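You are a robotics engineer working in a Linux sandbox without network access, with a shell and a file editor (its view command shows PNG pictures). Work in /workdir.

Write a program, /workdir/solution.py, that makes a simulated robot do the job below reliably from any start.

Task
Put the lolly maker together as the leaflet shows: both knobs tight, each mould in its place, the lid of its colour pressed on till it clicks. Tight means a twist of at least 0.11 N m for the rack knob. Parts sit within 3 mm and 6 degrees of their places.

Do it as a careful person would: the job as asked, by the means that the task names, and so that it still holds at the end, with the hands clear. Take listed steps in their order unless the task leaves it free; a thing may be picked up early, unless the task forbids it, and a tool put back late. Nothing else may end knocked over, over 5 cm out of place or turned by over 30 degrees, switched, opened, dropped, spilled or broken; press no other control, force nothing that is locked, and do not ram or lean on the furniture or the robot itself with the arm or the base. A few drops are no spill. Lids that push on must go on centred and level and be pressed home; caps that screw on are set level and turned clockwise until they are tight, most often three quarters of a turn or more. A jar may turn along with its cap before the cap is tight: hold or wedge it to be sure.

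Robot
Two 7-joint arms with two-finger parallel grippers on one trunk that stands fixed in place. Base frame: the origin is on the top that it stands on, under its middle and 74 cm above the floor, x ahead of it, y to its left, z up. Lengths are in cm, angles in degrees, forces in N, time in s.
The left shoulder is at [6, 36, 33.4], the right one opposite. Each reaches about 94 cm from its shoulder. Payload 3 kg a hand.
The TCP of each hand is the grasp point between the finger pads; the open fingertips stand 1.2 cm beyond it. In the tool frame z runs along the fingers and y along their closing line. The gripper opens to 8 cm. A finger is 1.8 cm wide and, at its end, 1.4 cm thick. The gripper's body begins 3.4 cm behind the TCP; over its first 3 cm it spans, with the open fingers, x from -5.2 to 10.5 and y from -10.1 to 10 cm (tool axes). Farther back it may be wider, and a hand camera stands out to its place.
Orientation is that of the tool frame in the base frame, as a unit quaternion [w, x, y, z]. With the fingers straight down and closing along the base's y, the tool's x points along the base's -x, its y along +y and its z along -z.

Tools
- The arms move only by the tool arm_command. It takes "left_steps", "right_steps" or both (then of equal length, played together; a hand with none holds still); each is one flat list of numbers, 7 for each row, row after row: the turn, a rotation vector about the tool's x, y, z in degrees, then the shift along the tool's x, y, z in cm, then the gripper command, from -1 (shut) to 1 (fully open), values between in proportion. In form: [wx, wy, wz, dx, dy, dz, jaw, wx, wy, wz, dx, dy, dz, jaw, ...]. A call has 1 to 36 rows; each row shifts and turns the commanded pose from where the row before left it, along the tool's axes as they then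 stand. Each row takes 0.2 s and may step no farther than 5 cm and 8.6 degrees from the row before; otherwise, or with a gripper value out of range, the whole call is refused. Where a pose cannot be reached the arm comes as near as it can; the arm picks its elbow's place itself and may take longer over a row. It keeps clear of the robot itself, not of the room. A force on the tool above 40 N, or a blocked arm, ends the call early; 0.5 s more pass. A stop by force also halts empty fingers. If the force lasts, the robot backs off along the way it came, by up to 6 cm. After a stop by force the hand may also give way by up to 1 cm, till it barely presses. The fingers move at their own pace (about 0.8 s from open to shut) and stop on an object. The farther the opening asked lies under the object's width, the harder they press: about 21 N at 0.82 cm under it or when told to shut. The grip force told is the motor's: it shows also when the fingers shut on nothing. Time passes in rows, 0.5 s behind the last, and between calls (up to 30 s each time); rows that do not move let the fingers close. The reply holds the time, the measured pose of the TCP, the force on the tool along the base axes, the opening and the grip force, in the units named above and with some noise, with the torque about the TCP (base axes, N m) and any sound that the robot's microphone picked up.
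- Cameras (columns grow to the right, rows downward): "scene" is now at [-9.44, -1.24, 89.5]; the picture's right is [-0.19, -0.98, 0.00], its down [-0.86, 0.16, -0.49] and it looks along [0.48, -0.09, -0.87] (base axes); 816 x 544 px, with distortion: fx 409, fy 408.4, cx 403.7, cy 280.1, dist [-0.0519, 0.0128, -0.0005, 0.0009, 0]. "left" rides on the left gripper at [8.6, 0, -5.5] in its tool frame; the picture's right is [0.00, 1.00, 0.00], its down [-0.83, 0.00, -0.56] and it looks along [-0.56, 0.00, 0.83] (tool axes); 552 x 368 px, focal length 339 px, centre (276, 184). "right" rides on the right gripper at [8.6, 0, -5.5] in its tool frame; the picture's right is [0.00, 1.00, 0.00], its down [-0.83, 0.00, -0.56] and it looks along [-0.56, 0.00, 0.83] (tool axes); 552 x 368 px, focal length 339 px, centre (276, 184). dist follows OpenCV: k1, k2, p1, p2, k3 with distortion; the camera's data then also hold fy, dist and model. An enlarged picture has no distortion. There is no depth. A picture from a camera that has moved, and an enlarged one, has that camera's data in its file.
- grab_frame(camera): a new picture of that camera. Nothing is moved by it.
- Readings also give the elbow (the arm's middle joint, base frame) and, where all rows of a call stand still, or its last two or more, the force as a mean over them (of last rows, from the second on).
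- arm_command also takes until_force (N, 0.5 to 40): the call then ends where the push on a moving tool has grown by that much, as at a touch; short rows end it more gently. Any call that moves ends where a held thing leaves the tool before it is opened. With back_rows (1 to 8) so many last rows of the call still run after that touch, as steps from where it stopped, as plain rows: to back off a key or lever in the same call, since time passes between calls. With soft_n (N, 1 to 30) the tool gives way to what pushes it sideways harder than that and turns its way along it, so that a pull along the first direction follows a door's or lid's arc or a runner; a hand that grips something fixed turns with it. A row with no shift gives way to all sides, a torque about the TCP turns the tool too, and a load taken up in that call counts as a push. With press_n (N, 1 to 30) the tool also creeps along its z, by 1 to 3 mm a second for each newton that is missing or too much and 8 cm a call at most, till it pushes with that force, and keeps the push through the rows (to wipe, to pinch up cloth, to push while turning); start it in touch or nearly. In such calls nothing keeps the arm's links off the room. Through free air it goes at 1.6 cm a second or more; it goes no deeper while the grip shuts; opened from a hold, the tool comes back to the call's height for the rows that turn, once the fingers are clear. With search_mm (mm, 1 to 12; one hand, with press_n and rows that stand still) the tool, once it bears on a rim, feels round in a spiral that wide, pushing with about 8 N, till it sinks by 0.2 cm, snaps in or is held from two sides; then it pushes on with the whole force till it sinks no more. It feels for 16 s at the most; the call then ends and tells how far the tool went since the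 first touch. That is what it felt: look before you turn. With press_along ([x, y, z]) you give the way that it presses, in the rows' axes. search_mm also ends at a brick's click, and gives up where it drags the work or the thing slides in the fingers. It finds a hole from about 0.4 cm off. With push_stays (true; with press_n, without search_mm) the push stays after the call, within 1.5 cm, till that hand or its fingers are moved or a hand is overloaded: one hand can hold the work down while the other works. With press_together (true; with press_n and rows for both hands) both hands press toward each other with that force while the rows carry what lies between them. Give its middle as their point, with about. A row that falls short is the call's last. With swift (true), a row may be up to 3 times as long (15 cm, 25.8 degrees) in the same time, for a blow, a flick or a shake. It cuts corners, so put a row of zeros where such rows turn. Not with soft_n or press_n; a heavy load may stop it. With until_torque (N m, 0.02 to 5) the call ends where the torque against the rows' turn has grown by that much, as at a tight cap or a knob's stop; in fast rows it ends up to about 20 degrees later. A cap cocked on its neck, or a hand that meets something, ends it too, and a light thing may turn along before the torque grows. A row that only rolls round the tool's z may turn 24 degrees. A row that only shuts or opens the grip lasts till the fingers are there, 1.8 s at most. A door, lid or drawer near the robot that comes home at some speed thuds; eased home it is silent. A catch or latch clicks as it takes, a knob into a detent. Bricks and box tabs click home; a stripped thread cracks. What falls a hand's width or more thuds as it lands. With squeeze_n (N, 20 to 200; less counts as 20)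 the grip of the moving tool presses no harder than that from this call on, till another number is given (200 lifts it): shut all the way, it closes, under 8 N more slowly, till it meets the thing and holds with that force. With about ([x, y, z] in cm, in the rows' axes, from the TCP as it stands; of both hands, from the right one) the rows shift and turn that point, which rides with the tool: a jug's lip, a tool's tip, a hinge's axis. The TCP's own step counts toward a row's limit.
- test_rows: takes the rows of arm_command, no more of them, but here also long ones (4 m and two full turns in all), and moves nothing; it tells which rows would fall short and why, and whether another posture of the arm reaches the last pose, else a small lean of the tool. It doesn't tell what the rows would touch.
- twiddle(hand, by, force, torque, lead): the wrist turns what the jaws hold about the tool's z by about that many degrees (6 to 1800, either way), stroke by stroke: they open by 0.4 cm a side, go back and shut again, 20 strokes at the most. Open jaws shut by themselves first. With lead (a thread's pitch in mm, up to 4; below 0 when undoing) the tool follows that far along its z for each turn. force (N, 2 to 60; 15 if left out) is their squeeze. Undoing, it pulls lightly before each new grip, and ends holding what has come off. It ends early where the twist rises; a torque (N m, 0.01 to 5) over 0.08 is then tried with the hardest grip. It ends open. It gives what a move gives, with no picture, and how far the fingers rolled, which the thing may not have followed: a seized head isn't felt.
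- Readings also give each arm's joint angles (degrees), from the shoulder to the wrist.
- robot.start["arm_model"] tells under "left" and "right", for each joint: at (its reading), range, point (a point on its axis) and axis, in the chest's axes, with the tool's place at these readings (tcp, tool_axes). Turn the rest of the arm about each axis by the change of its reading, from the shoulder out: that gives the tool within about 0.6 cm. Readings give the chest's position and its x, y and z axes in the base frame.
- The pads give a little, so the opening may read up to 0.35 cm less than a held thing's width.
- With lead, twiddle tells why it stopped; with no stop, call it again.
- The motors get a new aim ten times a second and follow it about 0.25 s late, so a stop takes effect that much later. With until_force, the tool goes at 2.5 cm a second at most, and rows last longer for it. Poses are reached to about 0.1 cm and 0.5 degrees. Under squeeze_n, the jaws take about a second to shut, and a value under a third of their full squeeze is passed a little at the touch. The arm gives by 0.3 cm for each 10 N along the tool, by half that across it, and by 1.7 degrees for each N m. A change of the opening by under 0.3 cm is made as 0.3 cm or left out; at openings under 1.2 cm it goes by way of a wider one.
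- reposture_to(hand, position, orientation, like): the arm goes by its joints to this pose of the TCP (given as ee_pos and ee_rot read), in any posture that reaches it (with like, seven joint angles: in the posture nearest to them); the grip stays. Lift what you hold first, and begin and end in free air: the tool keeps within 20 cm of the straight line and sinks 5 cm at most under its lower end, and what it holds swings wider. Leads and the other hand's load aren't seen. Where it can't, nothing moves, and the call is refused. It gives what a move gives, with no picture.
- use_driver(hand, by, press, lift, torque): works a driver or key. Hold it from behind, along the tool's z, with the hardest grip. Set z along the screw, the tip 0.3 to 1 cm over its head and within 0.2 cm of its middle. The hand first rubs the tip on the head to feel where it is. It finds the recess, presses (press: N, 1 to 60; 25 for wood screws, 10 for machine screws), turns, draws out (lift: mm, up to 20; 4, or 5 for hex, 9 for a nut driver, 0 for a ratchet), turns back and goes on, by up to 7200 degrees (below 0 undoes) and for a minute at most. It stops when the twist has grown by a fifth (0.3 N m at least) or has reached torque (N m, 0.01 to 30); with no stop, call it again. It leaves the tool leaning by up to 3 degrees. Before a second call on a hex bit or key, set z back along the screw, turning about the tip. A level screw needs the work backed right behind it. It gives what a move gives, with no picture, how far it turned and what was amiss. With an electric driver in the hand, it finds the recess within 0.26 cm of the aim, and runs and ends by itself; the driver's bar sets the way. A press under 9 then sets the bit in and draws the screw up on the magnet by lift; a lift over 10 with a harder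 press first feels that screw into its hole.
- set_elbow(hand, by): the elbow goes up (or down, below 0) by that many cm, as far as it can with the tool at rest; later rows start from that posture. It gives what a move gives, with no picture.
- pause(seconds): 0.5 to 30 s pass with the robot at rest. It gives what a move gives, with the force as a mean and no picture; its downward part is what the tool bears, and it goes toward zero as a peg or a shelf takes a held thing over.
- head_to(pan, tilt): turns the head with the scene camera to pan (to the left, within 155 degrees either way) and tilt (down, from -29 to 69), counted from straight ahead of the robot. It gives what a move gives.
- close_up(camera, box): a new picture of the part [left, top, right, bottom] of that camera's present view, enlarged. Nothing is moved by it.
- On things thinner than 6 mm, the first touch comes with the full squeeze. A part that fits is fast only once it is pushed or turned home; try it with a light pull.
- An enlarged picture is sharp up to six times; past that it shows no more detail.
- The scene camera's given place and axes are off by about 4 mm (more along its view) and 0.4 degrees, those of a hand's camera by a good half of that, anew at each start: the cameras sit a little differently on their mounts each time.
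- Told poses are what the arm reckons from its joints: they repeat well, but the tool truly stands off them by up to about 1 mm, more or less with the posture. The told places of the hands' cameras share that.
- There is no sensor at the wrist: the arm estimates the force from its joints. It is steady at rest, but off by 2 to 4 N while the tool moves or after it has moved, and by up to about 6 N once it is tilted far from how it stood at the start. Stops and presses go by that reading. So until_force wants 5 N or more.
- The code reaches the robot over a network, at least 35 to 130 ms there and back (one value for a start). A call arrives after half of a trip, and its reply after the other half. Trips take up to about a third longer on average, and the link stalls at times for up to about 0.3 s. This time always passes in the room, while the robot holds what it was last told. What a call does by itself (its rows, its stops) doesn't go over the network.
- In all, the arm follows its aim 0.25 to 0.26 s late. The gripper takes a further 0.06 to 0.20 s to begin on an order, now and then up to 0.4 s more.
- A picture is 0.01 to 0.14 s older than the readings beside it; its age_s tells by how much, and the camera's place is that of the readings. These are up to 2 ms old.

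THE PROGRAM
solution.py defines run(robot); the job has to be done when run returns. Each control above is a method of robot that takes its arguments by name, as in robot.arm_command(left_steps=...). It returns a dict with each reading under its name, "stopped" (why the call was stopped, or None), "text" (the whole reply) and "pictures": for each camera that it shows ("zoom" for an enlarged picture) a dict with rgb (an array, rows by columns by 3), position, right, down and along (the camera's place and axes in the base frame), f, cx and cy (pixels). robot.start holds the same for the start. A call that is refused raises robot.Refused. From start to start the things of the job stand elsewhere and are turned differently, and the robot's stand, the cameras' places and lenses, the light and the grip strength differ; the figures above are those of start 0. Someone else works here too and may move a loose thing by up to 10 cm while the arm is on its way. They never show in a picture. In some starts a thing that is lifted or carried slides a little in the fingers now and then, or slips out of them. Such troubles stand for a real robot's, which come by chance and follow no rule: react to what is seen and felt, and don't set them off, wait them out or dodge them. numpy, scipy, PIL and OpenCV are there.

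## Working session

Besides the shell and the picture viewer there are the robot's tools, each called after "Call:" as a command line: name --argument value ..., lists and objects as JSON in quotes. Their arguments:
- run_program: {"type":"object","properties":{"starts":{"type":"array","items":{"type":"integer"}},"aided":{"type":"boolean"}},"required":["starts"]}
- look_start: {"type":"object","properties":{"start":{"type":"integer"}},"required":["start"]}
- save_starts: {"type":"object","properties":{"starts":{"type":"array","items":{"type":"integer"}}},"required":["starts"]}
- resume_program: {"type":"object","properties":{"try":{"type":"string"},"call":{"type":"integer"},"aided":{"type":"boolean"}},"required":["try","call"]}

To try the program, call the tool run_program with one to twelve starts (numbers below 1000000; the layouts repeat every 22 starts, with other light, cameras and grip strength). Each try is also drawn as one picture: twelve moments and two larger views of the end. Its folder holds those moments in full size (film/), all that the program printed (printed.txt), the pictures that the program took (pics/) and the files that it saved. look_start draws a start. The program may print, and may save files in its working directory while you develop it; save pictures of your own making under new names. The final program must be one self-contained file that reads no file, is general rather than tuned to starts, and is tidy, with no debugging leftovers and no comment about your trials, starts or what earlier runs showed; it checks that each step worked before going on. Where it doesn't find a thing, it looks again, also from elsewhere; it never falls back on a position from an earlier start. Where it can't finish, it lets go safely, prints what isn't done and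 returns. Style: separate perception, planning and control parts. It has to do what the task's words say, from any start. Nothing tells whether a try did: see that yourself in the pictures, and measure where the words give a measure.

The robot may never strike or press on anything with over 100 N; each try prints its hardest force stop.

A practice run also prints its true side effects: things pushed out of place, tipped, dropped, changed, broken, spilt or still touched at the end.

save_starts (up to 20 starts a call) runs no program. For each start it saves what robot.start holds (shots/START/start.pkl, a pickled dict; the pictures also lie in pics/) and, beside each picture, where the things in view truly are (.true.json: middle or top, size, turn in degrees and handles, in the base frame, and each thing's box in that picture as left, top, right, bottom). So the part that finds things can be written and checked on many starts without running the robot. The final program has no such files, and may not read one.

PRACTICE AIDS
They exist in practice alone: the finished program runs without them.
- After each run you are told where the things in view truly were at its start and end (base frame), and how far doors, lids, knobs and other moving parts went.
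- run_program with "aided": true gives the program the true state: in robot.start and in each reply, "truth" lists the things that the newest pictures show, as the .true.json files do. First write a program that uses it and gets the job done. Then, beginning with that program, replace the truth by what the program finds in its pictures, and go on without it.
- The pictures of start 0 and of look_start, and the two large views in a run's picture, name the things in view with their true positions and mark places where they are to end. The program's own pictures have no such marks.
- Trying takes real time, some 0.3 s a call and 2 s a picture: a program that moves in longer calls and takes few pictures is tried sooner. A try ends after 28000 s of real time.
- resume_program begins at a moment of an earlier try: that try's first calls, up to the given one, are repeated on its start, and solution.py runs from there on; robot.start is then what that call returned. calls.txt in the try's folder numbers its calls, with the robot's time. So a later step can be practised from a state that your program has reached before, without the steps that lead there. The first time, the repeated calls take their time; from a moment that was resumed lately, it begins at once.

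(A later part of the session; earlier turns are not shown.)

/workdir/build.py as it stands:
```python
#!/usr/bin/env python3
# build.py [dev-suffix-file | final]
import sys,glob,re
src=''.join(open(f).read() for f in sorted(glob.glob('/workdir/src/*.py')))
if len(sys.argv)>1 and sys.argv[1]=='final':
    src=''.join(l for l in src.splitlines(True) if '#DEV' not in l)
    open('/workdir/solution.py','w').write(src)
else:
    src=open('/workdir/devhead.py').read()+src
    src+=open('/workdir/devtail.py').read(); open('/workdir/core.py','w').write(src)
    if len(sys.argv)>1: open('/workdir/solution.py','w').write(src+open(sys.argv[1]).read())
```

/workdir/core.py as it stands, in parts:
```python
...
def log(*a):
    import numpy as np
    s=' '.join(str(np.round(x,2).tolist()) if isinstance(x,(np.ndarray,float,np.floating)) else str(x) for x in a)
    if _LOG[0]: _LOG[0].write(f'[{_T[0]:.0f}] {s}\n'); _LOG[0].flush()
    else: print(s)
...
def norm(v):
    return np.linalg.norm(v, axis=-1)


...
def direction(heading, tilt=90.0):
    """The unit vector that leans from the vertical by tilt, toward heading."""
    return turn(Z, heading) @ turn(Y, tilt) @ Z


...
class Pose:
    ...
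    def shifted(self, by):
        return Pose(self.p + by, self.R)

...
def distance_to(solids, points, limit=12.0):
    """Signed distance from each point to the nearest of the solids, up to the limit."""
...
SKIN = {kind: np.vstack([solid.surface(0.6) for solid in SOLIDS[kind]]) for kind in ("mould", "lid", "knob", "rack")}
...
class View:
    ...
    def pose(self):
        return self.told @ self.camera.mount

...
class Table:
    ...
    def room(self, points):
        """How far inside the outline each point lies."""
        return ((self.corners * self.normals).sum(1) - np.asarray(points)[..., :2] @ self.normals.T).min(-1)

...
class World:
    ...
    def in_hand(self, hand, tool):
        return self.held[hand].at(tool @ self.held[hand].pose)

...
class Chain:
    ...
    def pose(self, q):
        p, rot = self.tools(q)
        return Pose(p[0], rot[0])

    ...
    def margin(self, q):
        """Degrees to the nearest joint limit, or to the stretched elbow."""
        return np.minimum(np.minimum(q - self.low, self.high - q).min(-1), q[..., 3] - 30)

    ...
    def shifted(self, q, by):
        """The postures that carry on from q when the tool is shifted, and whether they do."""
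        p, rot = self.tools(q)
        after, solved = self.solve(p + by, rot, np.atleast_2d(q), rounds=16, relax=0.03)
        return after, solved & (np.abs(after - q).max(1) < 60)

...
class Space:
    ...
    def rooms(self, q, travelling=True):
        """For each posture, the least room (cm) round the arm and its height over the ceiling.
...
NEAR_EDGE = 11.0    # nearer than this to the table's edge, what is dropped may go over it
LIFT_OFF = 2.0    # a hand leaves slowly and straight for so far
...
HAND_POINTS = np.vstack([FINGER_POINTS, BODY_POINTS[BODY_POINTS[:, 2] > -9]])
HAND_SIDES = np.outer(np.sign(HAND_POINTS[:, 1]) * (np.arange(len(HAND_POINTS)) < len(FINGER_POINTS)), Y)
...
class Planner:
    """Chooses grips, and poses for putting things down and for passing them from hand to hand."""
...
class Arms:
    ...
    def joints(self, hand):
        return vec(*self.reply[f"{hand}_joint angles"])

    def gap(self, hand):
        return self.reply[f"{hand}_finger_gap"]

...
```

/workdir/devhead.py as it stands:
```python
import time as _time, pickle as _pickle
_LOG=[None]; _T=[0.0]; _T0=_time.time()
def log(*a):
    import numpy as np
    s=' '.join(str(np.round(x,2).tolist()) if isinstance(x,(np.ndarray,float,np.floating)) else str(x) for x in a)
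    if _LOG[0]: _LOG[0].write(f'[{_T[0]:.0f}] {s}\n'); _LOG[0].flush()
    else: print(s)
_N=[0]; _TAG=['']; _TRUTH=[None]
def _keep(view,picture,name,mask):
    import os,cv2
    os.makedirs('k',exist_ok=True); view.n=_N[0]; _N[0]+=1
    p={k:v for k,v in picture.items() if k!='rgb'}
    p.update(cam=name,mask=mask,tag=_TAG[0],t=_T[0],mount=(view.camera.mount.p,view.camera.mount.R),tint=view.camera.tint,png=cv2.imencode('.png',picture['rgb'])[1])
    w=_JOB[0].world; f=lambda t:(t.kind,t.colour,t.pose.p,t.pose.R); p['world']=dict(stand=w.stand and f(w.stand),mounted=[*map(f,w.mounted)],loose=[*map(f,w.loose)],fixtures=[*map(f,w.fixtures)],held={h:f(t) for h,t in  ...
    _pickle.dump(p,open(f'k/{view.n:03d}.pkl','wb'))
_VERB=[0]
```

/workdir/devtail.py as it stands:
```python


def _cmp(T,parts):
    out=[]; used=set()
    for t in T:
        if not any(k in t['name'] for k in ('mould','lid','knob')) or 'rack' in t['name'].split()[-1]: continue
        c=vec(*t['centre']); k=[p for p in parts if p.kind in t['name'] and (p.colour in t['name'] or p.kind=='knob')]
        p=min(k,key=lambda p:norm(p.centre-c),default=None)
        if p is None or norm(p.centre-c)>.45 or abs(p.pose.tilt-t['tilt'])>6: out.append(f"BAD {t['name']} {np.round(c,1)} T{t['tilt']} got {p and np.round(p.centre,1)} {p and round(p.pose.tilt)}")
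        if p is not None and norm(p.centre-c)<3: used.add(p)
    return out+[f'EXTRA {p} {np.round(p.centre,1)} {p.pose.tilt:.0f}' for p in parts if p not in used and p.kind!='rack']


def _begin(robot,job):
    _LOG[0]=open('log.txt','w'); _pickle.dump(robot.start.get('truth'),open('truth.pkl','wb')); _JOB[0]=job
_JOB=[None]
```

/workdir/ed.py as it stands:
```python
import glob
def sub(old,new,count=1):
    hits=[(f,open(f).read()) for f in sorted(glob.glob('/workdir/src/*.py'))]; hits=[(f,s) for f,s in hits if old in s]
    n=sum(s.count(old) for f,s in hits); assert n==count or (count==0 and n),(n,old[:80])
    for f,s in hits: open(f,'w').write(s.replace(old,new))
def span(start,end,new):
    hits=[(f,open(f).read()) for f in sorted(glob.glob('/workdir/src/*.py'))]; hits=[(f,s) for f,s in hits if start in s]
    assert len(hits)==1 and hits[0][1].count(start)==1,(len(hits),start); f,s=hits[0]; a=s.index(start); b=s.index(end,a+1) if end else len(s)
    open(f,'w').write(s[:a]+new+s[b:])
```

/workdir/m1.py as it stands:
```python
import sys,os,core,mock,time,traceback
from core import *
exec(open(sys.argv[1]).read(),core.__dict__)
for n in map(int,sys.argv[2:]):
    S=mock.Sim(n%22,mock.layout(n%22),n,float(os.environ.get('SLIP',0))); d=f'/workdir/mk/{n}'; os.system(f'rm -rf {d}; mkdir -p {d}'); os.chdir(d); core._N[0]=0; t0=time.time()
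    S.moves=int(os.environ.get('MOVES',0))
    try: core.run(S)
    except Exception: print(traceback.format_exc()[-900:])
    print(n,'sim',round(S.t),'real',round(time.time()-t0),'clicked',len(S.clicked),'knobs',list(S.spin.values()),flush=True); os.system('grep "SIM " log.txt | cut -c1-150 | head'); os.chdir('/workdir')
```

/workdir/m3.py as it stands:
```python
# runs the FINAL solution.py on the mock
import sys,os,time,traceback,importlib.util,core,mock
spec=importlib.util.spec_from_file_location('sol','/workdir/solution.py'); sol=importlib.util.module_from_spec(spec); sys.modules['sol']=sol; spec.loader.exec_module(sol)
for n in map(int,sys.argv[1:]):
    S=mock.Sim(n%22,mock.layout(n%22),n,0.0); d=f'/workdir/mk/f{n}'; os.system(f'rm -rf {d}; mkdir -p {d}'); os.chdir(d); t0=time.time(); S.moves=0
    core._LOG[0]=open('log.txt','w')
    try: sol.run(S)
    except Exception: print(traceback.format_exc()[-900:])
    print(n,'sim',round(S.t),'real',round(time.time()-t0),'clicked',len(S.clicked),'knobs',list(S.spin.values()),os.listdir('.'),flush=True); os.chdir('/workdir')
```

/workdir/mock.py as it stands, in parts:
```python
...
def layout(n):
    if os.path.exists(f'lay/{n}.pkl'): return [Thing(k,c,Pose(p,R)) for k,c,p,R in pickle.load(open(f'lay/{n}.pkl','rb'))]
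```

```bash
cd /workdir && cat > d15.py <<'EOF'
_old = Planner.inwards
def _inw(self, hand, way, rise):
    world, tool, space = self.world, self.arms.pose(hand), self.motion.space(hand)
    thing = world.in_hand(hand, tool)
    if world.table.room(thing.centre) < 10:
        points = np.vstack([tool(HAND_POINTS + self.arms.gap(hand) / 2 * HAND_SIDES), thing.pose(SKIN[thing.kind])])
        def cost(aside):
            return max(NEAR_EDGE - world.table.room(thing.centre + rise * way + aside), 0) + norm(aside) / 3
        asides = [length * direction(heading) for length in (4, 7, 10) for heading in range(0, 360, 30)]
        log("  INW", thing, thing.centre, "room", world.table.room(thing.centre), "rise", rise, "ceil", world.ceiling)
        for aside in [np.zeros(3)] + sorted(asides, key=cost)[:8]:
            shifts = np.linspace(LIFT_OFF * way, rise * way + aside, 12)
            d = distance_to(space.solids, points + shifts[:, None], 1.5).min(1)
            q, solved = space.chain.shifted(np.tile(self.arms.joints(hand), (len(shifts), 1)), shifts)
            log("     INW", aside, "cost", cost(aside), "d", d.min(), int(d.argmin()), solved.all(), "margin", space.chain.margin(q).min(), "rooms", space.rooms(q, False).min(1), "end", space.rooms(q[-1:])[:, 0])
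    return _old(self, hand, way, rise)
Planner.inwards = _inw
EOF
./build.py && (OMP_NUM_THREADS=1 timeout 560 python -u m1.py d15.py 17 > /tmp/a17.txt 2>&1 & OMP_NUM_THREADS=1 timeout 560 python -u m1.py d15.py 8 > /tmp/a8.txt 2>&1; wait); cat /tmp/a17.txt /tmp/a8.txt; grep -h "INW\| lift" mk/17/log.txt mk/8/log.txt | cut -c1-190
```

```text
The lolly maker is put together.
17 sim 1097 real 200 clicked 6 knobs [2000, 2000]
The lolly maker is put together.
8 sim 1049 real 203 clicked 6 knobs [2000, 2000]
[196]   lift 27.57 -> 27.57 [0.0, 0.0, 0.0] 11.02
[230]   INW knob [62.99, -8.8, 0.76] room 3.12 rise 12.24 ceil 9.8
[230]      INW [0.0, 0.0, 0.0] cost 7.88 d 1.5 0 True margin 58.4 rooms [7.2, 13.46] end [7.2, 1.7]
[230]      INW [-8.66, 5.0, 0.0] cost 3.33 d 1.5 0 True margin 53.27 rooms [7.2, 13.46] end [5.09, 1.7]
[230]      INW [-5.0, 8.66, 0.0] cost 3.33 d 1.5 0 True margin 58.4 rooms [7.2, 13.46] end [7.2, 1.7]
[230]      INW [-3.5, 6.06, 0.0] cost 3.45 d 1.5 0 True margin 58.4 rooms [7.2, 13.46] end [7.2, 1.7]
[230]      INW [-6.06, 3.5, 0.0] cost 3.45 d 1.5 0 True margin 56.38 rooms [7.2, 13.46] end [5.46, 1.7]
[230]      INW [0.0, 10.0, 0.0] cost 4.13 d 1.5 0 True margin 58.4 rooms [7.2, 13.46] end [7.2, 1.7]
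[230]      INW [-10.0, 0.0, 0.0] cost 4.15 d 1.48 6 True margin 45.18 rooms [7.2, 13.46] end [4.91, 1.7]
[230]      INW [0.0, 7.0, 0.0] cost 5.26 d 1.5 0 True margin 58.4 rooms [7.2, 13.46] end [7.2, 1.7]
[230]      INW [-7.0, 0.0, 0.0] cost 5.27 d 1.5 0 True margin 50.73 rooms [7.2, 13.46] end [5.26, 1.7]
[230]   lift 3.12 -> 12.78 [-8.66, 5.0, 0.0] 12.24
[417]   lift 28.89 -> 28.89 [0.0, 0.0, 0.0] 11.33
[596]   INW red mould [52.79, -20.41, 3.31] room 2.12 rise 7.99 ceil 9.8
[596]      INW [0.0, 0.0, 0.0] cost 8.88 d 1.5 0 True margin 35.11 rooms [7.2, 17.71] end [5.68, -2.5]
[596]      INW [-8.66, 5.0, 0.0] cost 3.33 d 1.5 0 True margin 23.77 rooms [7.2, 17.71] end [4.3, -2.5]
[596]      INW [-5.0, 8.66, 0.0] cost 3.33 d 1.5 0 True margin 33.18 rooms [7.2, 17.71] end [3.9, -2.5]
[596]      INW [-3.5, 6.06, 0.0] cost 4.45 d 1.5 0 True margin 33.35 rooms [7.2, 17.71] end [4.65, -2.5]
[596]      INW [-6.06, 3.5, 0.0] cost 4.45 d 1.5 0 True margin 26.84 rooms [7.2, 17.71] end [4.88, -2.5]
[596]      INW [0.0, 10.0, 0.0] cost 5.14 d 1.5 0 True margin 35.71 rooms [7.2, 17.71] end [1.37, -2.5]
[596]      INW [-10.0, 0.0, 0.0] cost 5.15 d 1.45 3 True margin 17.6 rooms [7.2, 17.71] end [4.85, -2.5]
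[596]      INW [0.0, 7.0, 0.0] cost 6.26 d 1.5 0 True margin 35.71 rooms [7.2, 17.71] end [3.77, -2.5]
[596]      INW [-7.0, 0.0, 0.0] cost 6.27 d 1.5 0 True margin 22.67 rooms [7.2, 17.71] end [4.68, -2.5]
[596]   lift 2.12 -> 2.12 [0.0, 0.0, 0.0] 7.99
[623]   lift 11.8 -> 11.8 [0.0, 0.0, 0.0] 12.2
[680]   lift 11.94 -> 11.94 [0.0, 0.0, 0.0] 7.99
[707]   lift 10.08 -> 10.08 [0.0, 0.0, 0.0] 7.19
[735]   lift 17.01 -> 17.01 [0.0, 0.0, 0.0] 7.19
[764]   INW yellow mould [45.71, -22.99, 1.53] room 5.29 rise 12.2 ceil 9.8
[764]      INW [0.0, 0.0, 0.0] cost 5.71 d 1.5 0 True margin 43.89 rooms [7.2, 13.5] end [7.2, 2.05]
[764]      INW [-3.5, 6.06, 0.0] cost 2.33 d 1.5 0 True margin 43.89 rooms [7.2, 13.5] end [7.2, 2.05]
[764]      INW [-6.06, 3.5, 0.0] cost 2.33 d 1.5 0 True margin 43.89 rooms [7.2, 13.5] end [7.2, 2.05]
[764]      INW [0.0, 7.0, 0.0] cost 3.09 d 1.5 0 True margin 43.89 rooms [7.2, 13.5] end [7.2, 2.05]
[764]      INW [-7.0, 0.0, 0.0] cost 3.09 d 1.5 0 True margin 43.89 rooms [7.2, 13.5] end [7.2, 2.05]
[764]      INW [-2.0, 3.46, 0.0] cost 3.18 d 1.5 0 True margin 43.89 rooms [7.2, 13.5] end [7.2, 2.05]
[764]      INW [-3.46, 2.0, 0.0] cost 3.18 d 1.5 0 True margin 43.89 rooms [7.2, 13.5] end [7.2, 2.05]
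[764]      INW [0.0, 10.0, 0.0] cost 3.33 d 1.5 0 True margin 43.89 rooms [7.2, 13.5] end [6.69, 2.05]
[764]      INW [-8.66, 5.0, 0.0] cost 3.33 d 1.5 0 True margin 43.89 rooms [7.2, 13.5] end [7.2, 2.05]
[764]   lift 6.74 -> 13.5 [-3.5, 6.06, 0.0] 12.2
[823]   lift 18.29 -> 18.29 [0.0, 0.0, 0.0] 5.31
[856]   lift 18.71 -> 18.71 [0.0, 0.0, 0.0] 5.32
[888]   lift 22.6 -> 22.6 [0.0, 0.0, 0.0] 5.33
[921]   lift 12.41 -> 12.41 [0.0, 0.0, 0.0] 9.54
[992]   lift 25.8 -> 25.8 [0.0, 0.0, 0.0] 5.31
[1023]   INW yellow lid [86.18, 13.1, 2.34] room 2.25 rise 10.32 ceil 9.8
[1023]      INW [0.0, 0.0, 0.0] cost 8.75 d 1.5 0 True margin 31.0 rooms [6.47, 14.89] end [7.2, 0.37]
[1023]      INW [-8.66, 5.0, 0.0] cost 3.33 d 1.5 0 True margin 31.0 rooms [6.47, 14.89] end [6.45, 0.37]
[1023]      INW [-5.0, 8.66, 0.0] cost 3.33 d 1.5 0 True margin 31.0 rooms [6.47, 14.89] end [6.63, 0.37]
[1023]      INW [-3.5, 6.06, 0.0] cost 4.32 d 1.5 0 True margin 31.0 rooms [6.47, 14.89] end [7.1, 0.37]
[1023]      INW [-6.06, 3.5, 0.0] cost 4.33 d 1.5 0 True margin 31.0 rooms [6.47, 14.89] end [7.05, 0.37]
[1023]      INW [0.0, 10.0, 0.0] cost 5.01 d 1.5 0 True margin 31.0 rooms [6.47, 14.89] end [7.2, 0.37]
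[1023]      INW [-10.0, 0.0, 0.0] cost 5.02 d 1.5 0 True margin 31.0 rooms [6.47, 14.89] end [6.9, 0.37]
[1023]      INW [0.0, 7.0, 0.0] cost 6.13 d 1.5 0 True margin 31.0 rooms [6.47, 14.89] end [7.2, 0.37]
[1023]      INW [-7.0, 0.0, 0.0] cost 6.14 d 1.5 0 True margin 31.0 rooms [6.47, 14.89] end [7.2, 0.37]
[1023]   lift 3.55 -> 3.55 [0.0, 0.0, 0.0] 10.32
[208]   lift 26.95 -> 26.95 [0.0, 0.0, 0.0] 11.01
[238]   INW knob [80.21, 13.2, 1.56] room 6.5 rise 11.44 ceil 9.8
[238]      INW [0.0, 0.0, 0.0] cost 4.5 d 1.5 0 True margin 27.57 rooms [6.02, 14.26] end [7.2, 1.7]
[238]      INW [-2.0, 3.46, 0.0] cost 1.97 d 1.5 0 True margin 27.57 rooms [6.02, 14.26] end [4.71, 1.7]
[238]      INW [-3.46, 2.0, 0.0] cost 1.97 d 1.5 0 True margin 27.57 rooms [6.02, 14.26] end [4.21, 1.7]
[238]      INW [-3.5, 6.06, 0.0] cost 2.33 d 1.5 0 True margin 27.57 rooms [6.02, 14.26] end [3.75, 1.7]
[238]      INW [0.0, 7.0, 0.0] cost 2.33 d 1.5 0 True margin 27.57 rooms [6.02, 14.26] end [3.57, 1.7]
[238]      INW [-6.06, 3.5, 0.0] cost 2.33 d 1.5 0 True margin 27.57 rooms [6.02, 14.26] end [2.8, 1.7]
[238]      INW [-7.0, 0.0, 0.0] cost 2.33 d 1.5 0 True margin 27.57 rooms [6.02, 14.26] end [4.18, 1.7]
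[238]      INW [0.0, 4.0, 0.0] cost 3.01 d 1.5 0 True margin 27.57 rooms [6.02, 14.26] end [5.37, 1.7]
[238]      INW [-4.0, 0.0, 0.0] cost 3.01 d 1.5 0 True margin 27.57 rooms [6.02, 14.26] end [4.94, 1.7]
[238]   lift 6.5 -> 10.36 [-2.0, 3.46, 0.0] 11.44
[419]   INW knob [86.81, 21.1, 1.56] room 7.43 rise 11.26 ceil 9.8
[419]      INW [0.0, 0.0, 0.0] cost 3.57 d 1.5 0 True margin 26.97 rooms [4.37, 13.88] end [7.2, 1.53]
[419]      INW [-2.0, 3.46, 0.0] cost 1.33 d 1.5 0 True margin 26.97 rooms [4.37, 13.88] end [5.71, 1.53]
[419]      INW [-3.46, 2.0, 0.0] cost 1.33 d 1.5 0 True margin 26.97 rooms [4.37, 13.88] end [4.53, 1.53]
[419]      INW [0.0, 4.0, 0.0] cost 2.08 d 1.5 0 True margin 26.97 rooms [4.37, 13.88] end [7.2, 1.53]
[419]      INW [-4.0, 0.0, 0.0] cost 2.08 d 1.5 0 True margin 26.97 rooms [4.37, 13.88] end [4.49, 1.53]
[419]      INW [-3.5, 6.06, 0.0] cost 2.33 d 1.5 0 True margin 26.97 rooms [4.37, 13.88] end [5.06, 1.53]
[419]      INW [0.0, 7.0, 0.0] cost 2.33 d 1.5 0 True margin 26.97 rooms [4.37, 13.88] end [7.2, 1.53]
[419]      INW [-6.06, 3.5, 0.0] cost 2.33 d 1.5 0 True margin 26.97 rooms [4.37, 13.88] end [3.2, 1.53]
[419]      INW [-7.0, 0.0, 0.0] cost 2.33 d 1.5 0 True margin 26.97 rooms [4.37, 13.88] end [3.12, 1.53]
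[419]   lift 7.43 -> 11.29 [-2.0, 3.46, 0.0] 11.26
[604]   lift 20.82 -> 20.82 [0.0, 0.0, 0.0] 7.19
[640]   INW yellow mould [46.69, -21.8, 3.31] room 5.41 rise 7.99 ceil 9.8
[640]      INW [0.0, 0.0, 0.0] cost 5.59 d 1.5 0 True margin 23.27 rooms [7.2, 17.71] end [5.77, -2.5]
[640]      INW [-3.5, 6.06, 0.0] cost 2.33 d 1.5 0 True margin 21.93 rooms [7.2, 17.71] end [1.89, -2.5]
[640]      INW [-6.06, 3.5, 0.0] cost 2.33 d 0.08 10 True margin 15.65 rooms [7.2, 17.71] end [0.04, -2.5]
[640]      INW [0.0, 7.0, 0.0] cost 2.97 d 1.5 0 True margin 23.96 rooms [7.2, 17.71] end [3.87, -2.5]
[640]      INW [-7.0, 0.0, 0.0] cost 2.97 d 1.5 0 True margin 11.49 rooms [7.2, 17.71] end [1.68, -2.5]
[640]      INW [-2.0, 3.46, 0.0] cost 3.06 d 1.5 0 True margin 22.26 rooms [7.2, 17.71] end [3.17, -2.5]
[640]      INW [-3.46, 2.0, 0.0] cost 3.06 d 1.5 0 True margin 18.73 rooms [7.2, 17.71] end [2.32, -2.5]
[640]      INW [0.0, 10.0, 0.0] cost 3.33 d 1.5 0 True margin 23.96 rooms [7.2, 17.71] end [2.68, -2.5]
[640]      INW [-8.66, 5.0, 0.0] cost 3.33 d -0.77 8 True margin 12.89 rooms [7.2, 17.71] end [-0.1, -2.5]
[640]   lift 5.41 -> 5.41 [0.0, 0.0, 0.0] 7.99
[665]   INW green mould [52.0, -10.51, 3.31] room 9.66 rise 7.99 ceil 9.8
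[665]      INW [0.0, 0.0, 0.0] cost 1.34 d 1.5 0 True margin 41.69 rooms [7.2, 17.71] end [7.2, -2.5]
[665]      INW [0.0, 4.0, 0.0] cost 1.33 d 1.5 0 True margin 42.39 rooms [7.2, 17.71] end [7.2, -2.5]
[665]      INW [-2.0, 3.46, 0.0] cost 1.33 d 1.5 0 True margin 41.79 rooms [7.2, 17.71] end [6.21, -2.5]
[665]      INW [-3.46, 2.0, 0.0] cost 1.33 d 1.5 0 True margin 37.78 rooms [7.2, 17.71] end [6.03, -2.5]
[665]      INW [-4.0, 0.0, 0.0] cost 1.33 d 1.5 0 True margin 34.78 rooms [7.2, 17.71] end [7.18, -2.5]
[665]      INW [2.0, 3.46, 0.0] cost 1.64 d 1.5 0 True margin 42.39 rooms [7.2, 17.71] end [6.15, -2.5]
[665]      INW [-3.46, -2.0, 0.0] cost 1.64 d 1.5 0 True margin 33.72 rooms [7.2, 17.71] end [7.2, -2.5]
[665]      INW [-3.5, 6.06, 0.0] cost 2.33 d 1.5 0 True margin 41.96 rooms [7.2, 17.71] end [4.26, -2.5]
[665]      INW [3.5, 6.06, 0.0] cost 2.33 d 1.5 0 True margin 42.39 rooms [7.2, 17.71] end [5.65, -2.5]
[665]   lift 9.66 -> 9.66 [0.0, 0.0, 0.0] 7.99
[697]   INW green mould [41.09, -28.69, 3.31] room 4.5 rise 7.99 ceil 9.8
[697]      INW [0.0, 0.0, 0.0] cost 6.5 d 1.5 0 True margin 46.0 rooms [7.2, 17.71] end [7.2, -2.5]
[697]      INW [-3.5, 6.06, 0.0] cost 2.33 d 1.5 0 True margin 46.0 rooms [7.2, 17.71] end [2.31, -2.5]
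[697]      INW [-6.06, 3.5, 0.0] cost 2.33 d 1.5 0 True margin 46.0 rooms [6.98, 17.71] end [5.35, -2.5]
[697]      INW [0.0, 10.0, 0.0] cost 3.33 d 0.52 10 True margin 46.0 rooms [7.2, 17.71] end [0.35, -2.5]
[697]      INW [-8.66, 5.0, 0.0] cost 3.33 d 1.5 0 True margin 46.0 rooms [6.28, 17.71] end [5.49, -2.5]
[697]      INW [-10.0, 0.0, 0.0] cost 3.33 d 1.5 0 True margin 46.0 rooms [2.52, 17.71] end [2.43, -2.5]
[697]      INW [-5.0, 8.66, 0.0] cost 3.33 d 0.83 11 True margin 46.0 rooms [7.2, 17.71] end [0.74, -2.5]
[697]      INW [0.0, 7.0, 0.0] cost 3.88 d 1.5 0 True margin 46.0 rooms [7.2, 17.71] end [2.09, -2.5]
[697]      INW [-7.0, 0.0, 0.0] cost 3.88 d 1.5 0 True margin 46.0 rooms [4.6, 17.71] end [4.6, -2.5]
[697]   lift 4.5 -> 4.5 [0.0, 0.0, 0.0] 7.99
[727]   lift 14.23 -> 14.23 [0.0, 0.0, 0.0] 10.75
[756]   lift 14.52 -> 14.52 [0.0, 0.0, 0.0] 7.19
[785]   lift 26.9 -> 26.9 [0.0, 0.0, 0.0] 5.3
[820]   lift 19.39 -> 19.39 [0.0, 0.0, 0.0] 5.31
[856]   lift 20.92 -> 20.92 [0.0, 0.0, 0.0] 5.31
[885]   lift 19.73 -> 19.73 [0.0, 0.0, 0.0] 9.92
[950]   lift 19.4 -> 19.4 [0.0, 0.0, 0.0] 5.29
[985]   INW yellow lid [61.5, -8.03, 2.35] room 4.69 rise 10.29 ceil 9.8
[985]      INW [0.0, 0.0, 0.0] cost 6.31 d 1.5 0 True margin 59.67 rooms [7.2, 15.41] end [7.2, 0.35]
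[985]      INW [-3.5, 6.06, 0.0] cost 2.33 d 1.5 0 True margin 59.67 rooms [7.2, 15.41] end [7.2, 0.35]
[985]      INW [-6.06, 3.5, 0.0] cost 2.33 d 1.5 0 True margin 55.48 rooms [7.2, 15.41] end [7.2, 0.35]
[985]      INW [0.0, 10.0, 0.0] cost 3.33 d 1.5 0 True margin 59.67 rooms [7.2, 15.41] end [7.2, 0.35]
[985]      INW [-8.66, 5.0, 0.0] cost 3.33 d 1.5 0 True margin 52.31 rooms [7.2, 15.41] end [5.67, 0.35]
[985]      INW [-10.0, 0.0, 0.0] cost 3.33 d 1.5 0 True margin 44.32 rooms [7.2, 15.41] end [6.3, 0.35]
[985]      INW [-5.0, 8.66, 0.0] cost 3.33 d 1.5 0 True margin 59.67 rooms [7.2, 15.41] end [7.08, 0.35]
[985]      INW [0.0, 7.0, 0.0] cost 3.69 d 1.5 0 True margin 59.67 rooms [7.2, 15.41] end [7.2, 0.35]
[985]      INW [-7.0, 0.0, 0.0] cost 3.69 d 1.5 0 True margin 49.92 rooms [7.2, 15.41] end [7.2, 0.35]
[985]   lift 2.44 -> 2.44 [0.0, 0.0, 0.0] 10.29
```

```bash
cd /workdir && python - <<'EOF'
from ed import sub
sub("""            return (solved.all() and space.chain.margin(q).min() > 5 and space.rooms(q, False).min() > 1.5
                    and space.rooms(q[-1:]).min() > 1.5)
""","""            return (solved.all() and space.chain.margin(q).min() > 8 and space.rooms(q, False).min() > 1.5
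                    and space.rooms(q[-1:])[0].min() > 3)
""")
EOF
./build.py && (OMP_NUM_THREADS=1 timeout 570 python -u m1.py d0.py 17 3 > /tmp/a17.txt 2>&1 & OMP_NUM_THREADS=1 timeout 570 python -u m1.py d0.py 8 1 > /tmp/a8.txt 2>&1; wait); cat /tmp/a17.txt /tmp/a8.txt; grep -H " lift" mk/{17,8,3,1}/log.txt | awk '$4+0<11' | cut -c1-190
```

```text
The lolly maker is put together.
17 sim 1090 real 211 clicked 6 knobs [2000, 2000]
The lolly maker is put together.
3 sim 1115 real 224 clicked 6 knobs [2000, 2000]
The lolly maker is put together.
8 sim 1050 real 212 clicked 6 knobs [2000, 2000]
The lolly maker is put together.
1 sim 1037 real 217 clicked 6 knobs [2000, 2000]
[634] SIM collision yellow mould tray -0.3 [45.3, -20.71, 6.21]
mk/17/log.txt:[196]   lift 27.57 -> 27.57 [0.0, 0.0, 0.0] 11.02
mk/17/log.txt:[230]   lift 3.12 -> 12.78 [-8.66, 5.0, 0.0] 12.24
mk/17/log.txt:[417]   lift 28.89 -> 28.89 [0.0, 0.0, 0.0] 11.33
mk/17/log.txt:[596]   lift 2.12 -> 11.78 [-8.66, 5.0, 0.0] 7.99
mk/17/log.txt:[622]   lift 11.8 -> 11.8 [0.0, 0.0, 0.0] 12.2
mk/17/log.txt:[679]   lift 11.94 -> 11.94 [0.0, 0.0, 0.0] 7.99
mk/17/log.txt:[706]   lift 10.08 -> 10.08 [0.0, 0.0, 0.0] 7.19
mk/17/log.txt:[734]   lift 17.01 -> 17.01 [0.0, 0.0, 0.0] 7.19
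mk/17/log.txt:[763]   lift 6.74 -> 13.5 [-3.5, 6.06, 0.0] 12.2
mk/17/log.txt:[822]   lift 18.29 -> 18.29 [0.0, 0.0, 0.0] 5.31
mk/17/log.txt:[855]   lift 18.7 -> 18.7 [0.0, 0.0, 0.0] 5.32
mk/17/log.txt:[887]   lift 22.6 -> 22.6 [0.0, 0.0, 0.0] 5.33
mk/17/log.txt:[921]   lift 12.41 -> 12.41 [0.0, 0.0, 0.0] 9.54
mk/17/log.txt:[991]   lift 25.8 -> 25.8 [0.0, 0.0, 0.0] 5.31
mk/17/log.txt:[1022]   lift 3.55 -> 13.2 [-8.66, 5.0, 0.0] 10.32
mk/8/log.txt:[208]   lift 26.95 -> 26.95 [0.0, 0.0, 0.0] 11.01
mk/8/log.txt:[238]   lift 6.5 -> 10.36 [-2.0, 3.46, 0.0] 11.44
mk/8/log.txt:[419]   lift 7.43 -> 11.29 [-2.0, 3.46, 0.0] 11.26
mk/8/log.txt:[604]   lift 20.82 -> 20.82 [0.0, 0.0, 0.0] 7.19
mk/8/log.txt:[640]   lift 5.41 -> 10.37 [0.0, 7.0, 0.0] 7.99
mk/8/log.txt:[665]   lift 9.66 -> 12.49 [0.0, 4.0, 0.0] 7.99
mk/8/log.txt:[697]   lift 4.5 -> 11.26 [-6.06, 3.5, 0.0] 7.99
mk/8/log.txt:[730]   lift 14.23 -> 14.23 [0.0, 0.0, 0.0] 10.75
mk/8/log.txt:[759]   lift 14.52 -> 14.52 [0.0, 0.0, 0.0] 7.19
mk/8/log.txt:[788]   lift 26.9 -> 26.9 [0.0, 0.0, 0.0] 5.3
mk/8/log.txt:[823]   lift 19.39 -> 19.39 [0.0, 0.0, 0.0] 5.31
mk/8/log.txt:[859]   lift 20.92 -> 20.92 [0.0, 0.0, 0.0] 5.31
mk/8/log.txt:[888]   lift 19.73 -> 19.73 [0.0, 0.0, 0.0] 9.92
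mk/8/log.txt:[950]   lift 19.4 -> 19.4 [0.0, 0.0, 0.0] 5.29
mk/8/log.txt:[985]   lift 2.44 -> 9.2 [-3.5, 6.06, 0.0] 10.29
mk/3/log.txt:[216]   lift 28.34 -> 28.34 [0.0, 0.0, 0.0] 11.02
mk/3/log.txt:[243]   lift 6.9 -> 10.77 [-2.0, 3.46, 0.0] 11.44
mk/3/log.txt:[423]   lift 9.68 -> 9.68 [0.0, 0.0, 0.0] 11.27
mk/3/log.txt:[612]   lift 16.08 -> 16.08 [0.0, 0.0, 0.0] 7.19
mk/3/log.txt:[639]   lift 12.76 -> 12.76 [0.0, 0.0, 0.0] 7.99
mk/3/log.txt:[668]   lift 35.18 -> 35.18 [0.0, 0.0, 0.0] 7.99
mk/3/log.txt:[696]   lift 22.54 -> 22.54 [0.0, 0.0, 0.0] 7.99
mk/3/log.txt:[725]   lift 12.34 -> 12.34 [0.0, 0.0, 0.0] 7.01
mk/3/log.txt:[753]   lift 7.39 -> 11.25 [-2.0, 3.46, 0.0] 7.99
mk/3/log.txt:[781]   lift 26.51 -> 26.51 [0.0, 0.0, 0.0] 5.32
mk/3/log.txt:[814]   lift 16.91 -> 16.91 [0.0, 0.0, 0.0] 11.63
mk/3/log.txt:[881]   lift 21.18 -> 21.18 [0.0, 0.0, 0.0] 5.32
mk/3/log.txt:[909]   lift 23.36 -> 23.36 [0.0, 0.0, 0.0] 10.33
mk/3/log.txt:[980]   lift 13.89 -> 13.89 [0.0, 0.0, 0.0] 9.1
mk/3/log.txt:[1048]   lift 14.3 -> 14.3 [0.0, 0.0, 0.0] 9.45
mk/1/log.txt:[234]   lift 24.94 -> 24.94 [0.0, 0.0, 0.0] 11.02
mk/1/log.txt:[259]   lift 36.21 -> 36.21 [0.0, 0.0, 0.0] 12.24
mk/1/log.txt:[433]   lift 6.65 -> 10.51 [-2.0, 3.46, 0.0] 11.44
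mk/1/log.txt:[609]   lift 4.52 -> 11.28 [-3.5, 6.06, 0.0] 7.99
mk/1/log.txt:[634]   lift 7.21 -> 11.07 [-2.0, 3.46, 0.0] 7.99
mk/1/log.txt:[659]   lift 11.45 -> 11.45 [0.0, 0.0, 0.0] 7.99
mk/1/log.txt:[691]   lift 4.74 -> 7.57 [0.0, 4.0, 0.0] 7.86
mk/1/log.txt:[719]   lift 18.3 -> 18.3 [0.0, 0.0, 0.0] 7.19
mk/1/log.txt:[747]   lift 10.66 -> 10.66 [0.0, 0.0, 0.0] 7.19
mk/1/log.txt:[774]   lift 26.9 -> 26.9 [0.0, 0.0, 0.0] 5.31
mk/1/log.txt:[804]   lift 19.4 -> 19.4 [0.0, 0.0, 0.0] 5.32
mk/1/log.txt:[840]   lift 20.92 -> 20.92 [0.0, 0.0, 0.0] 5.31
mk/1/log.txt:[873]   lift 6.86 -> 9.69 [-4.0, 0.0, 0.0] 10.33
mk/1/log.txt:[942]   lift 19.42 -> 19.42 [0.0, 0.0, 0.0] 5.3
mk/1/log.txt:[970]   lift 24.94 -> 24.94 [0.0, 0.0, 0.0] 11.0
```

```bash
cd /workdir && awk -F'[][]' '$2>=622 && $2<=642' mk/1/log.txt | cut -c1-200; grep -n "collision" mock.py | head; python - <<'EOF'
import mock
for t in mock.layout(1):
    print(t if not hasattr(t,'pose') else (str(t), t.pose.p.round(1), round(t.pose.tilt)))
EOF
```

```text
[624]     arm_command STOP the force on the tool rose 
[624]   sunk [-0.0, 0.0, -0.04] force [0.0, 0.0, 0.0]
[627]   stand [0.02, 0.02, -0.0] -0.06 sup 0.9 0.61
[627]   seated red mould [-0.01, -0.02, 0.06] tilt 0.18 sup 1.0 0.54
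[627] STEP the yellow mould at the back middle
[627] pick yellow mould [45.3, -20.7, 3.3] tilt 0.0 right place 0 3.35 5.35 cost 3.61 [16.97, 0.65, 4.28, 152.41, -0.11, 26.93, -20.22]
[630]   confirm yellow mould [45.3, -20.7, 3.3] shift 0.01 sup 1.0 0.93 share 0.94
[630]      joint [45.3, -20.71, 3.31] tilt 0.0 sup 1.0
[633]   advance right short [0.0, 0.0, -0.0] force [0.0, 0.0, 0.0] [14.0, 15.0, 6.0, 151.0, -6.0, 14.0, -16.0]
[634]   closed right gap 3.5 for 3.35 force [0.0, 0.0, 0.0]
[634]   lift 7.21 -> 11.07 [-2.0, 3.46, 0.0] 7.99
[634] SIM collision yellow mould tray -0.3 [45.3, -20.71, 6.21]
[636]   held [-0.0, -0.0, 0.03] [-0.03, 0.1, 0.0] sup 1.0 0.51 gap 3.5
[636] STEP the yellow mould at the back middle
[636] place right [43.46, 4.81, 6.53] tilt 0.1 4.75 cost 1.43 [2.55, 17.51, 45.53, 125.34, -18.08, 43.56, -33.97]
[640]   stand [-0.01, -0.01, 0.0] 0.03 sup 1.0 0.38
[640]   held [-0.0, -0.0, -0.0] [0.0, 0.05, -0.0] sup 1.0 0.51 gap 3.5
172:                    if d<-.15: s.warn('collision',a,b,d,s.tool[h].p)
189:            if d<-.1: s.warn('collision in transit',a,b,d,s.tool[hand].p)
('leaflet', array([31.9, 19.4,  0. ]), 0)
('stand', array([45.8,  3.1,  0. ]), 0)
('holders', array([71.5, 22.7, -0. ]), 0)
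('tray', array([71.5, 22.7, -0. ]), 0)
('tray', array([ 25.9, -21.6,  -0. ]), 0)
('rack', array([ 20.9, -16. ,   1.8]), 0)
('red mould', array([ 26.9, -23.4,   0.8]), 0)
('yellow mould', array([ 34.9, -26.2,   0.8]), 0)
('green mould', array([ 32.5, -37. ,   0. ]), 0)
('green mould', array([60.1,  0.1,  0. ]), 0)
('red mould', array([ 52.3, -17.5,   0. ]), 0)
('yellow mould', array([ 45.3, -20.7,   0. ]), 0)
('knob', array([54. , 29. ,  0.1]), 0)
('knob', array([77.3, 10.5,  0.8]), 0)
('red lid', array([71.4, 22.6,  6.2]), 0)
('yellow lid', array([62.4, 33.9,  2.1]), 100)
('green lid', array([71.4, 33.2,  6.2]), 0)
('green lid', array([81.5, 39.1,  2. ]), 115)
('red lid', array([66.1, 27.9,  6.2]), 0)
('yellow lid', array([76.7, 27.9,  6.2]), 0)
```

```bash
cd /workdir && ./build.py final && cp solution.py final_v6.py && awk 'length>120' solution.py | wc -l; grep -c "DEV\|_TAG\|log(" solution.py; diff final_v5.py final_v6.py; (OMP_NUM_THREADS=1 timeout 560 python -u m3.py 17 > /tmp/a17.txt 2>&1 & OMP_NUM_THREADS=1 timeout 560 python -u m3.py 2 > /tmp/a8.txt 2>&1; wait); cat /tmp/a17.txt /tmp/a8.txt
```

```text
0
2
1451a1452,1453
> NEAR_EDGE = 11.0    # nearer than this to the table's edge, what is dropped may go over it
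> LIFT_OFF = 2.0    # a hand leaves slowly and straight for so far
1686a1689,1708
>     def inwards(self, hand, way, rise):
>         """The shift away from the table's edge that a hand has room to add as it lifts its thing along the way."""
>         world, tool, space = self.world, self.arms.pose(hand), self.motion.space(hand)
>         thing = world.in_hand(hand, tool)
>         points = np.vstack([tool(HAND_POINTS + self.arms.gap(hand) / 2 * HAND_SIDES), thing.pose(SKIN[thing.kind])])
> 
>         def cost(aside):
>             return max(NEAR_EDGE - world.table.room(thing.centre + rise * way + aside), 0) + norm(aside) / 3
> 
>         def is_free(aside):
>             shifts = np.linspace(LIFT_OFF * way, rise * way + aside, 12)
>             if distance_to(space.solids, points + shifts[:, None], 1.5).min() < 1.2:
>                 return False
>             q, solved = space.chain.shifted(np.tile(self.arms.joints(hand), (len(shifts), 1)), shifts)
>             return (solved.all() and space.chain.margin(q).min() > 8 and space.rooms(q, False).min() > 1.5
>                     and space.rooms(q[-1:])[0].min() > 3)
> 
>         asides = [length * direction(heading) for length in (0, 4, 7, 10) for heading in range(0, 360, 30)]
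>         return next(aside for aside in sorted(asides, key=cost) if not aside.any() or is_free(aside))
> 
2358c2380,2381
<     def withdraw(self, hand):
---
>     def withdraw(self, hand, inwards=False):
>         """Takes a hand out the way it came or, if asked, slanting away from the table's edge."""
2363,2365c2386,2388
<             rows = self.arms.rows_to(hand, pose.shifted(min(rise, 2.0) * way), 0.5)
<             rows += self.arms.rows_to(hand, pose.shifted(rise * way), 1.3, pose.shifted(min(rise, 2.0) * way))
<             self.arms.play(hand, rows)
---
>             aside = self.planner.inwards(hand, way, rise) if inwards else 0
>             off, out = pose.shifted(min(rise, LIFT_OFF) * way), pose.shifted(rise * way + aside)
>             self.arms.play(hand, self.arms.rows_to(hand, off, 0.5) + self.arms.rows_to(hand, out, 1.3, off))
2418c2441
<         self.withdraw(reach.hand)
---
>         self.withdraw(reach.hand, inwards=True)
The lolly maker is put together.
17 sim 1090 real 197 clicked 6 knobs [2000, 2000] ['log.txt']
The lolly maker is put together.
2 sim 1091 real 199 clicked 6 knobs [2000, 2000] ['log.txt']
```

```bash
cd /workdir && grep -n "DEV\|_TAG\|log(" solution.py; cmp solution.py final_v6.py && echo same
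```

```text
348:            "bright": np.log(val + 0.03) / 0.45,
349:            "any": np.log(smooth + 0.03) / 0.45}
same
```

Call:
run_program --starts '[287,288,289,290,291,292,303]'

```text
start 287: the simulator could not run this start; take another

start 288: the simulator could not run this start; take another

start 289: the simulator could not run this start; take another

start 290: the simulator could not run this start; take another

start 291: the simulator could not run this start; take another

start 292: the simulator could not run this start; take another

start 303: the simulator could not run this start; take another
```

```bash
cd /workdir; ls -t runs | head -12; df -h /workdir /tmp | cat; free -m; ps aux --sort=-%mem | head -6 | cut -c1-160; du -sh runs mk 2>/dev/null
```

```text
058_start281
058_start350
058_start328
058_start285
058_start282
058_start286
058_start283
057_start275
057_start306
057_start278
057_start277
057_start276
Filesystem      Size  Used Avail Use% Mounted on
/dev/vda        252G   11G   71G  14% /
/dev/vda        252G   11G   71G  14% /
               total        used        free      shared  buff/cache   available
Mem:            3984         387        3366          13         510        3597
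Swap:              0           0           0
USER       PID %CPU %MEM    VSZ   RSS TTY      STAT START   TIME COMMAND
root         1  0.4  0.3  66204 14132 ?        S<Ll Jan01   8:03 /process_api --firecracker-init --addr 0.0.0.0:2024 --max-ws-buffer-size 32768 --block-local-co
agent     3698  0.0  0.1   5928  4956 ?        Ss   Jan01   0:00 bash /dev/fd/3
agent    15460  0.0  0.1   7112  4232 ?        R    21:58   0:00 ps aux --sort=-%mem
agent    15462  0.0  0.0   7696  3388 ?        S    21:58   0:00 cut -c1-160
8.6G	runs
813M	mk
```

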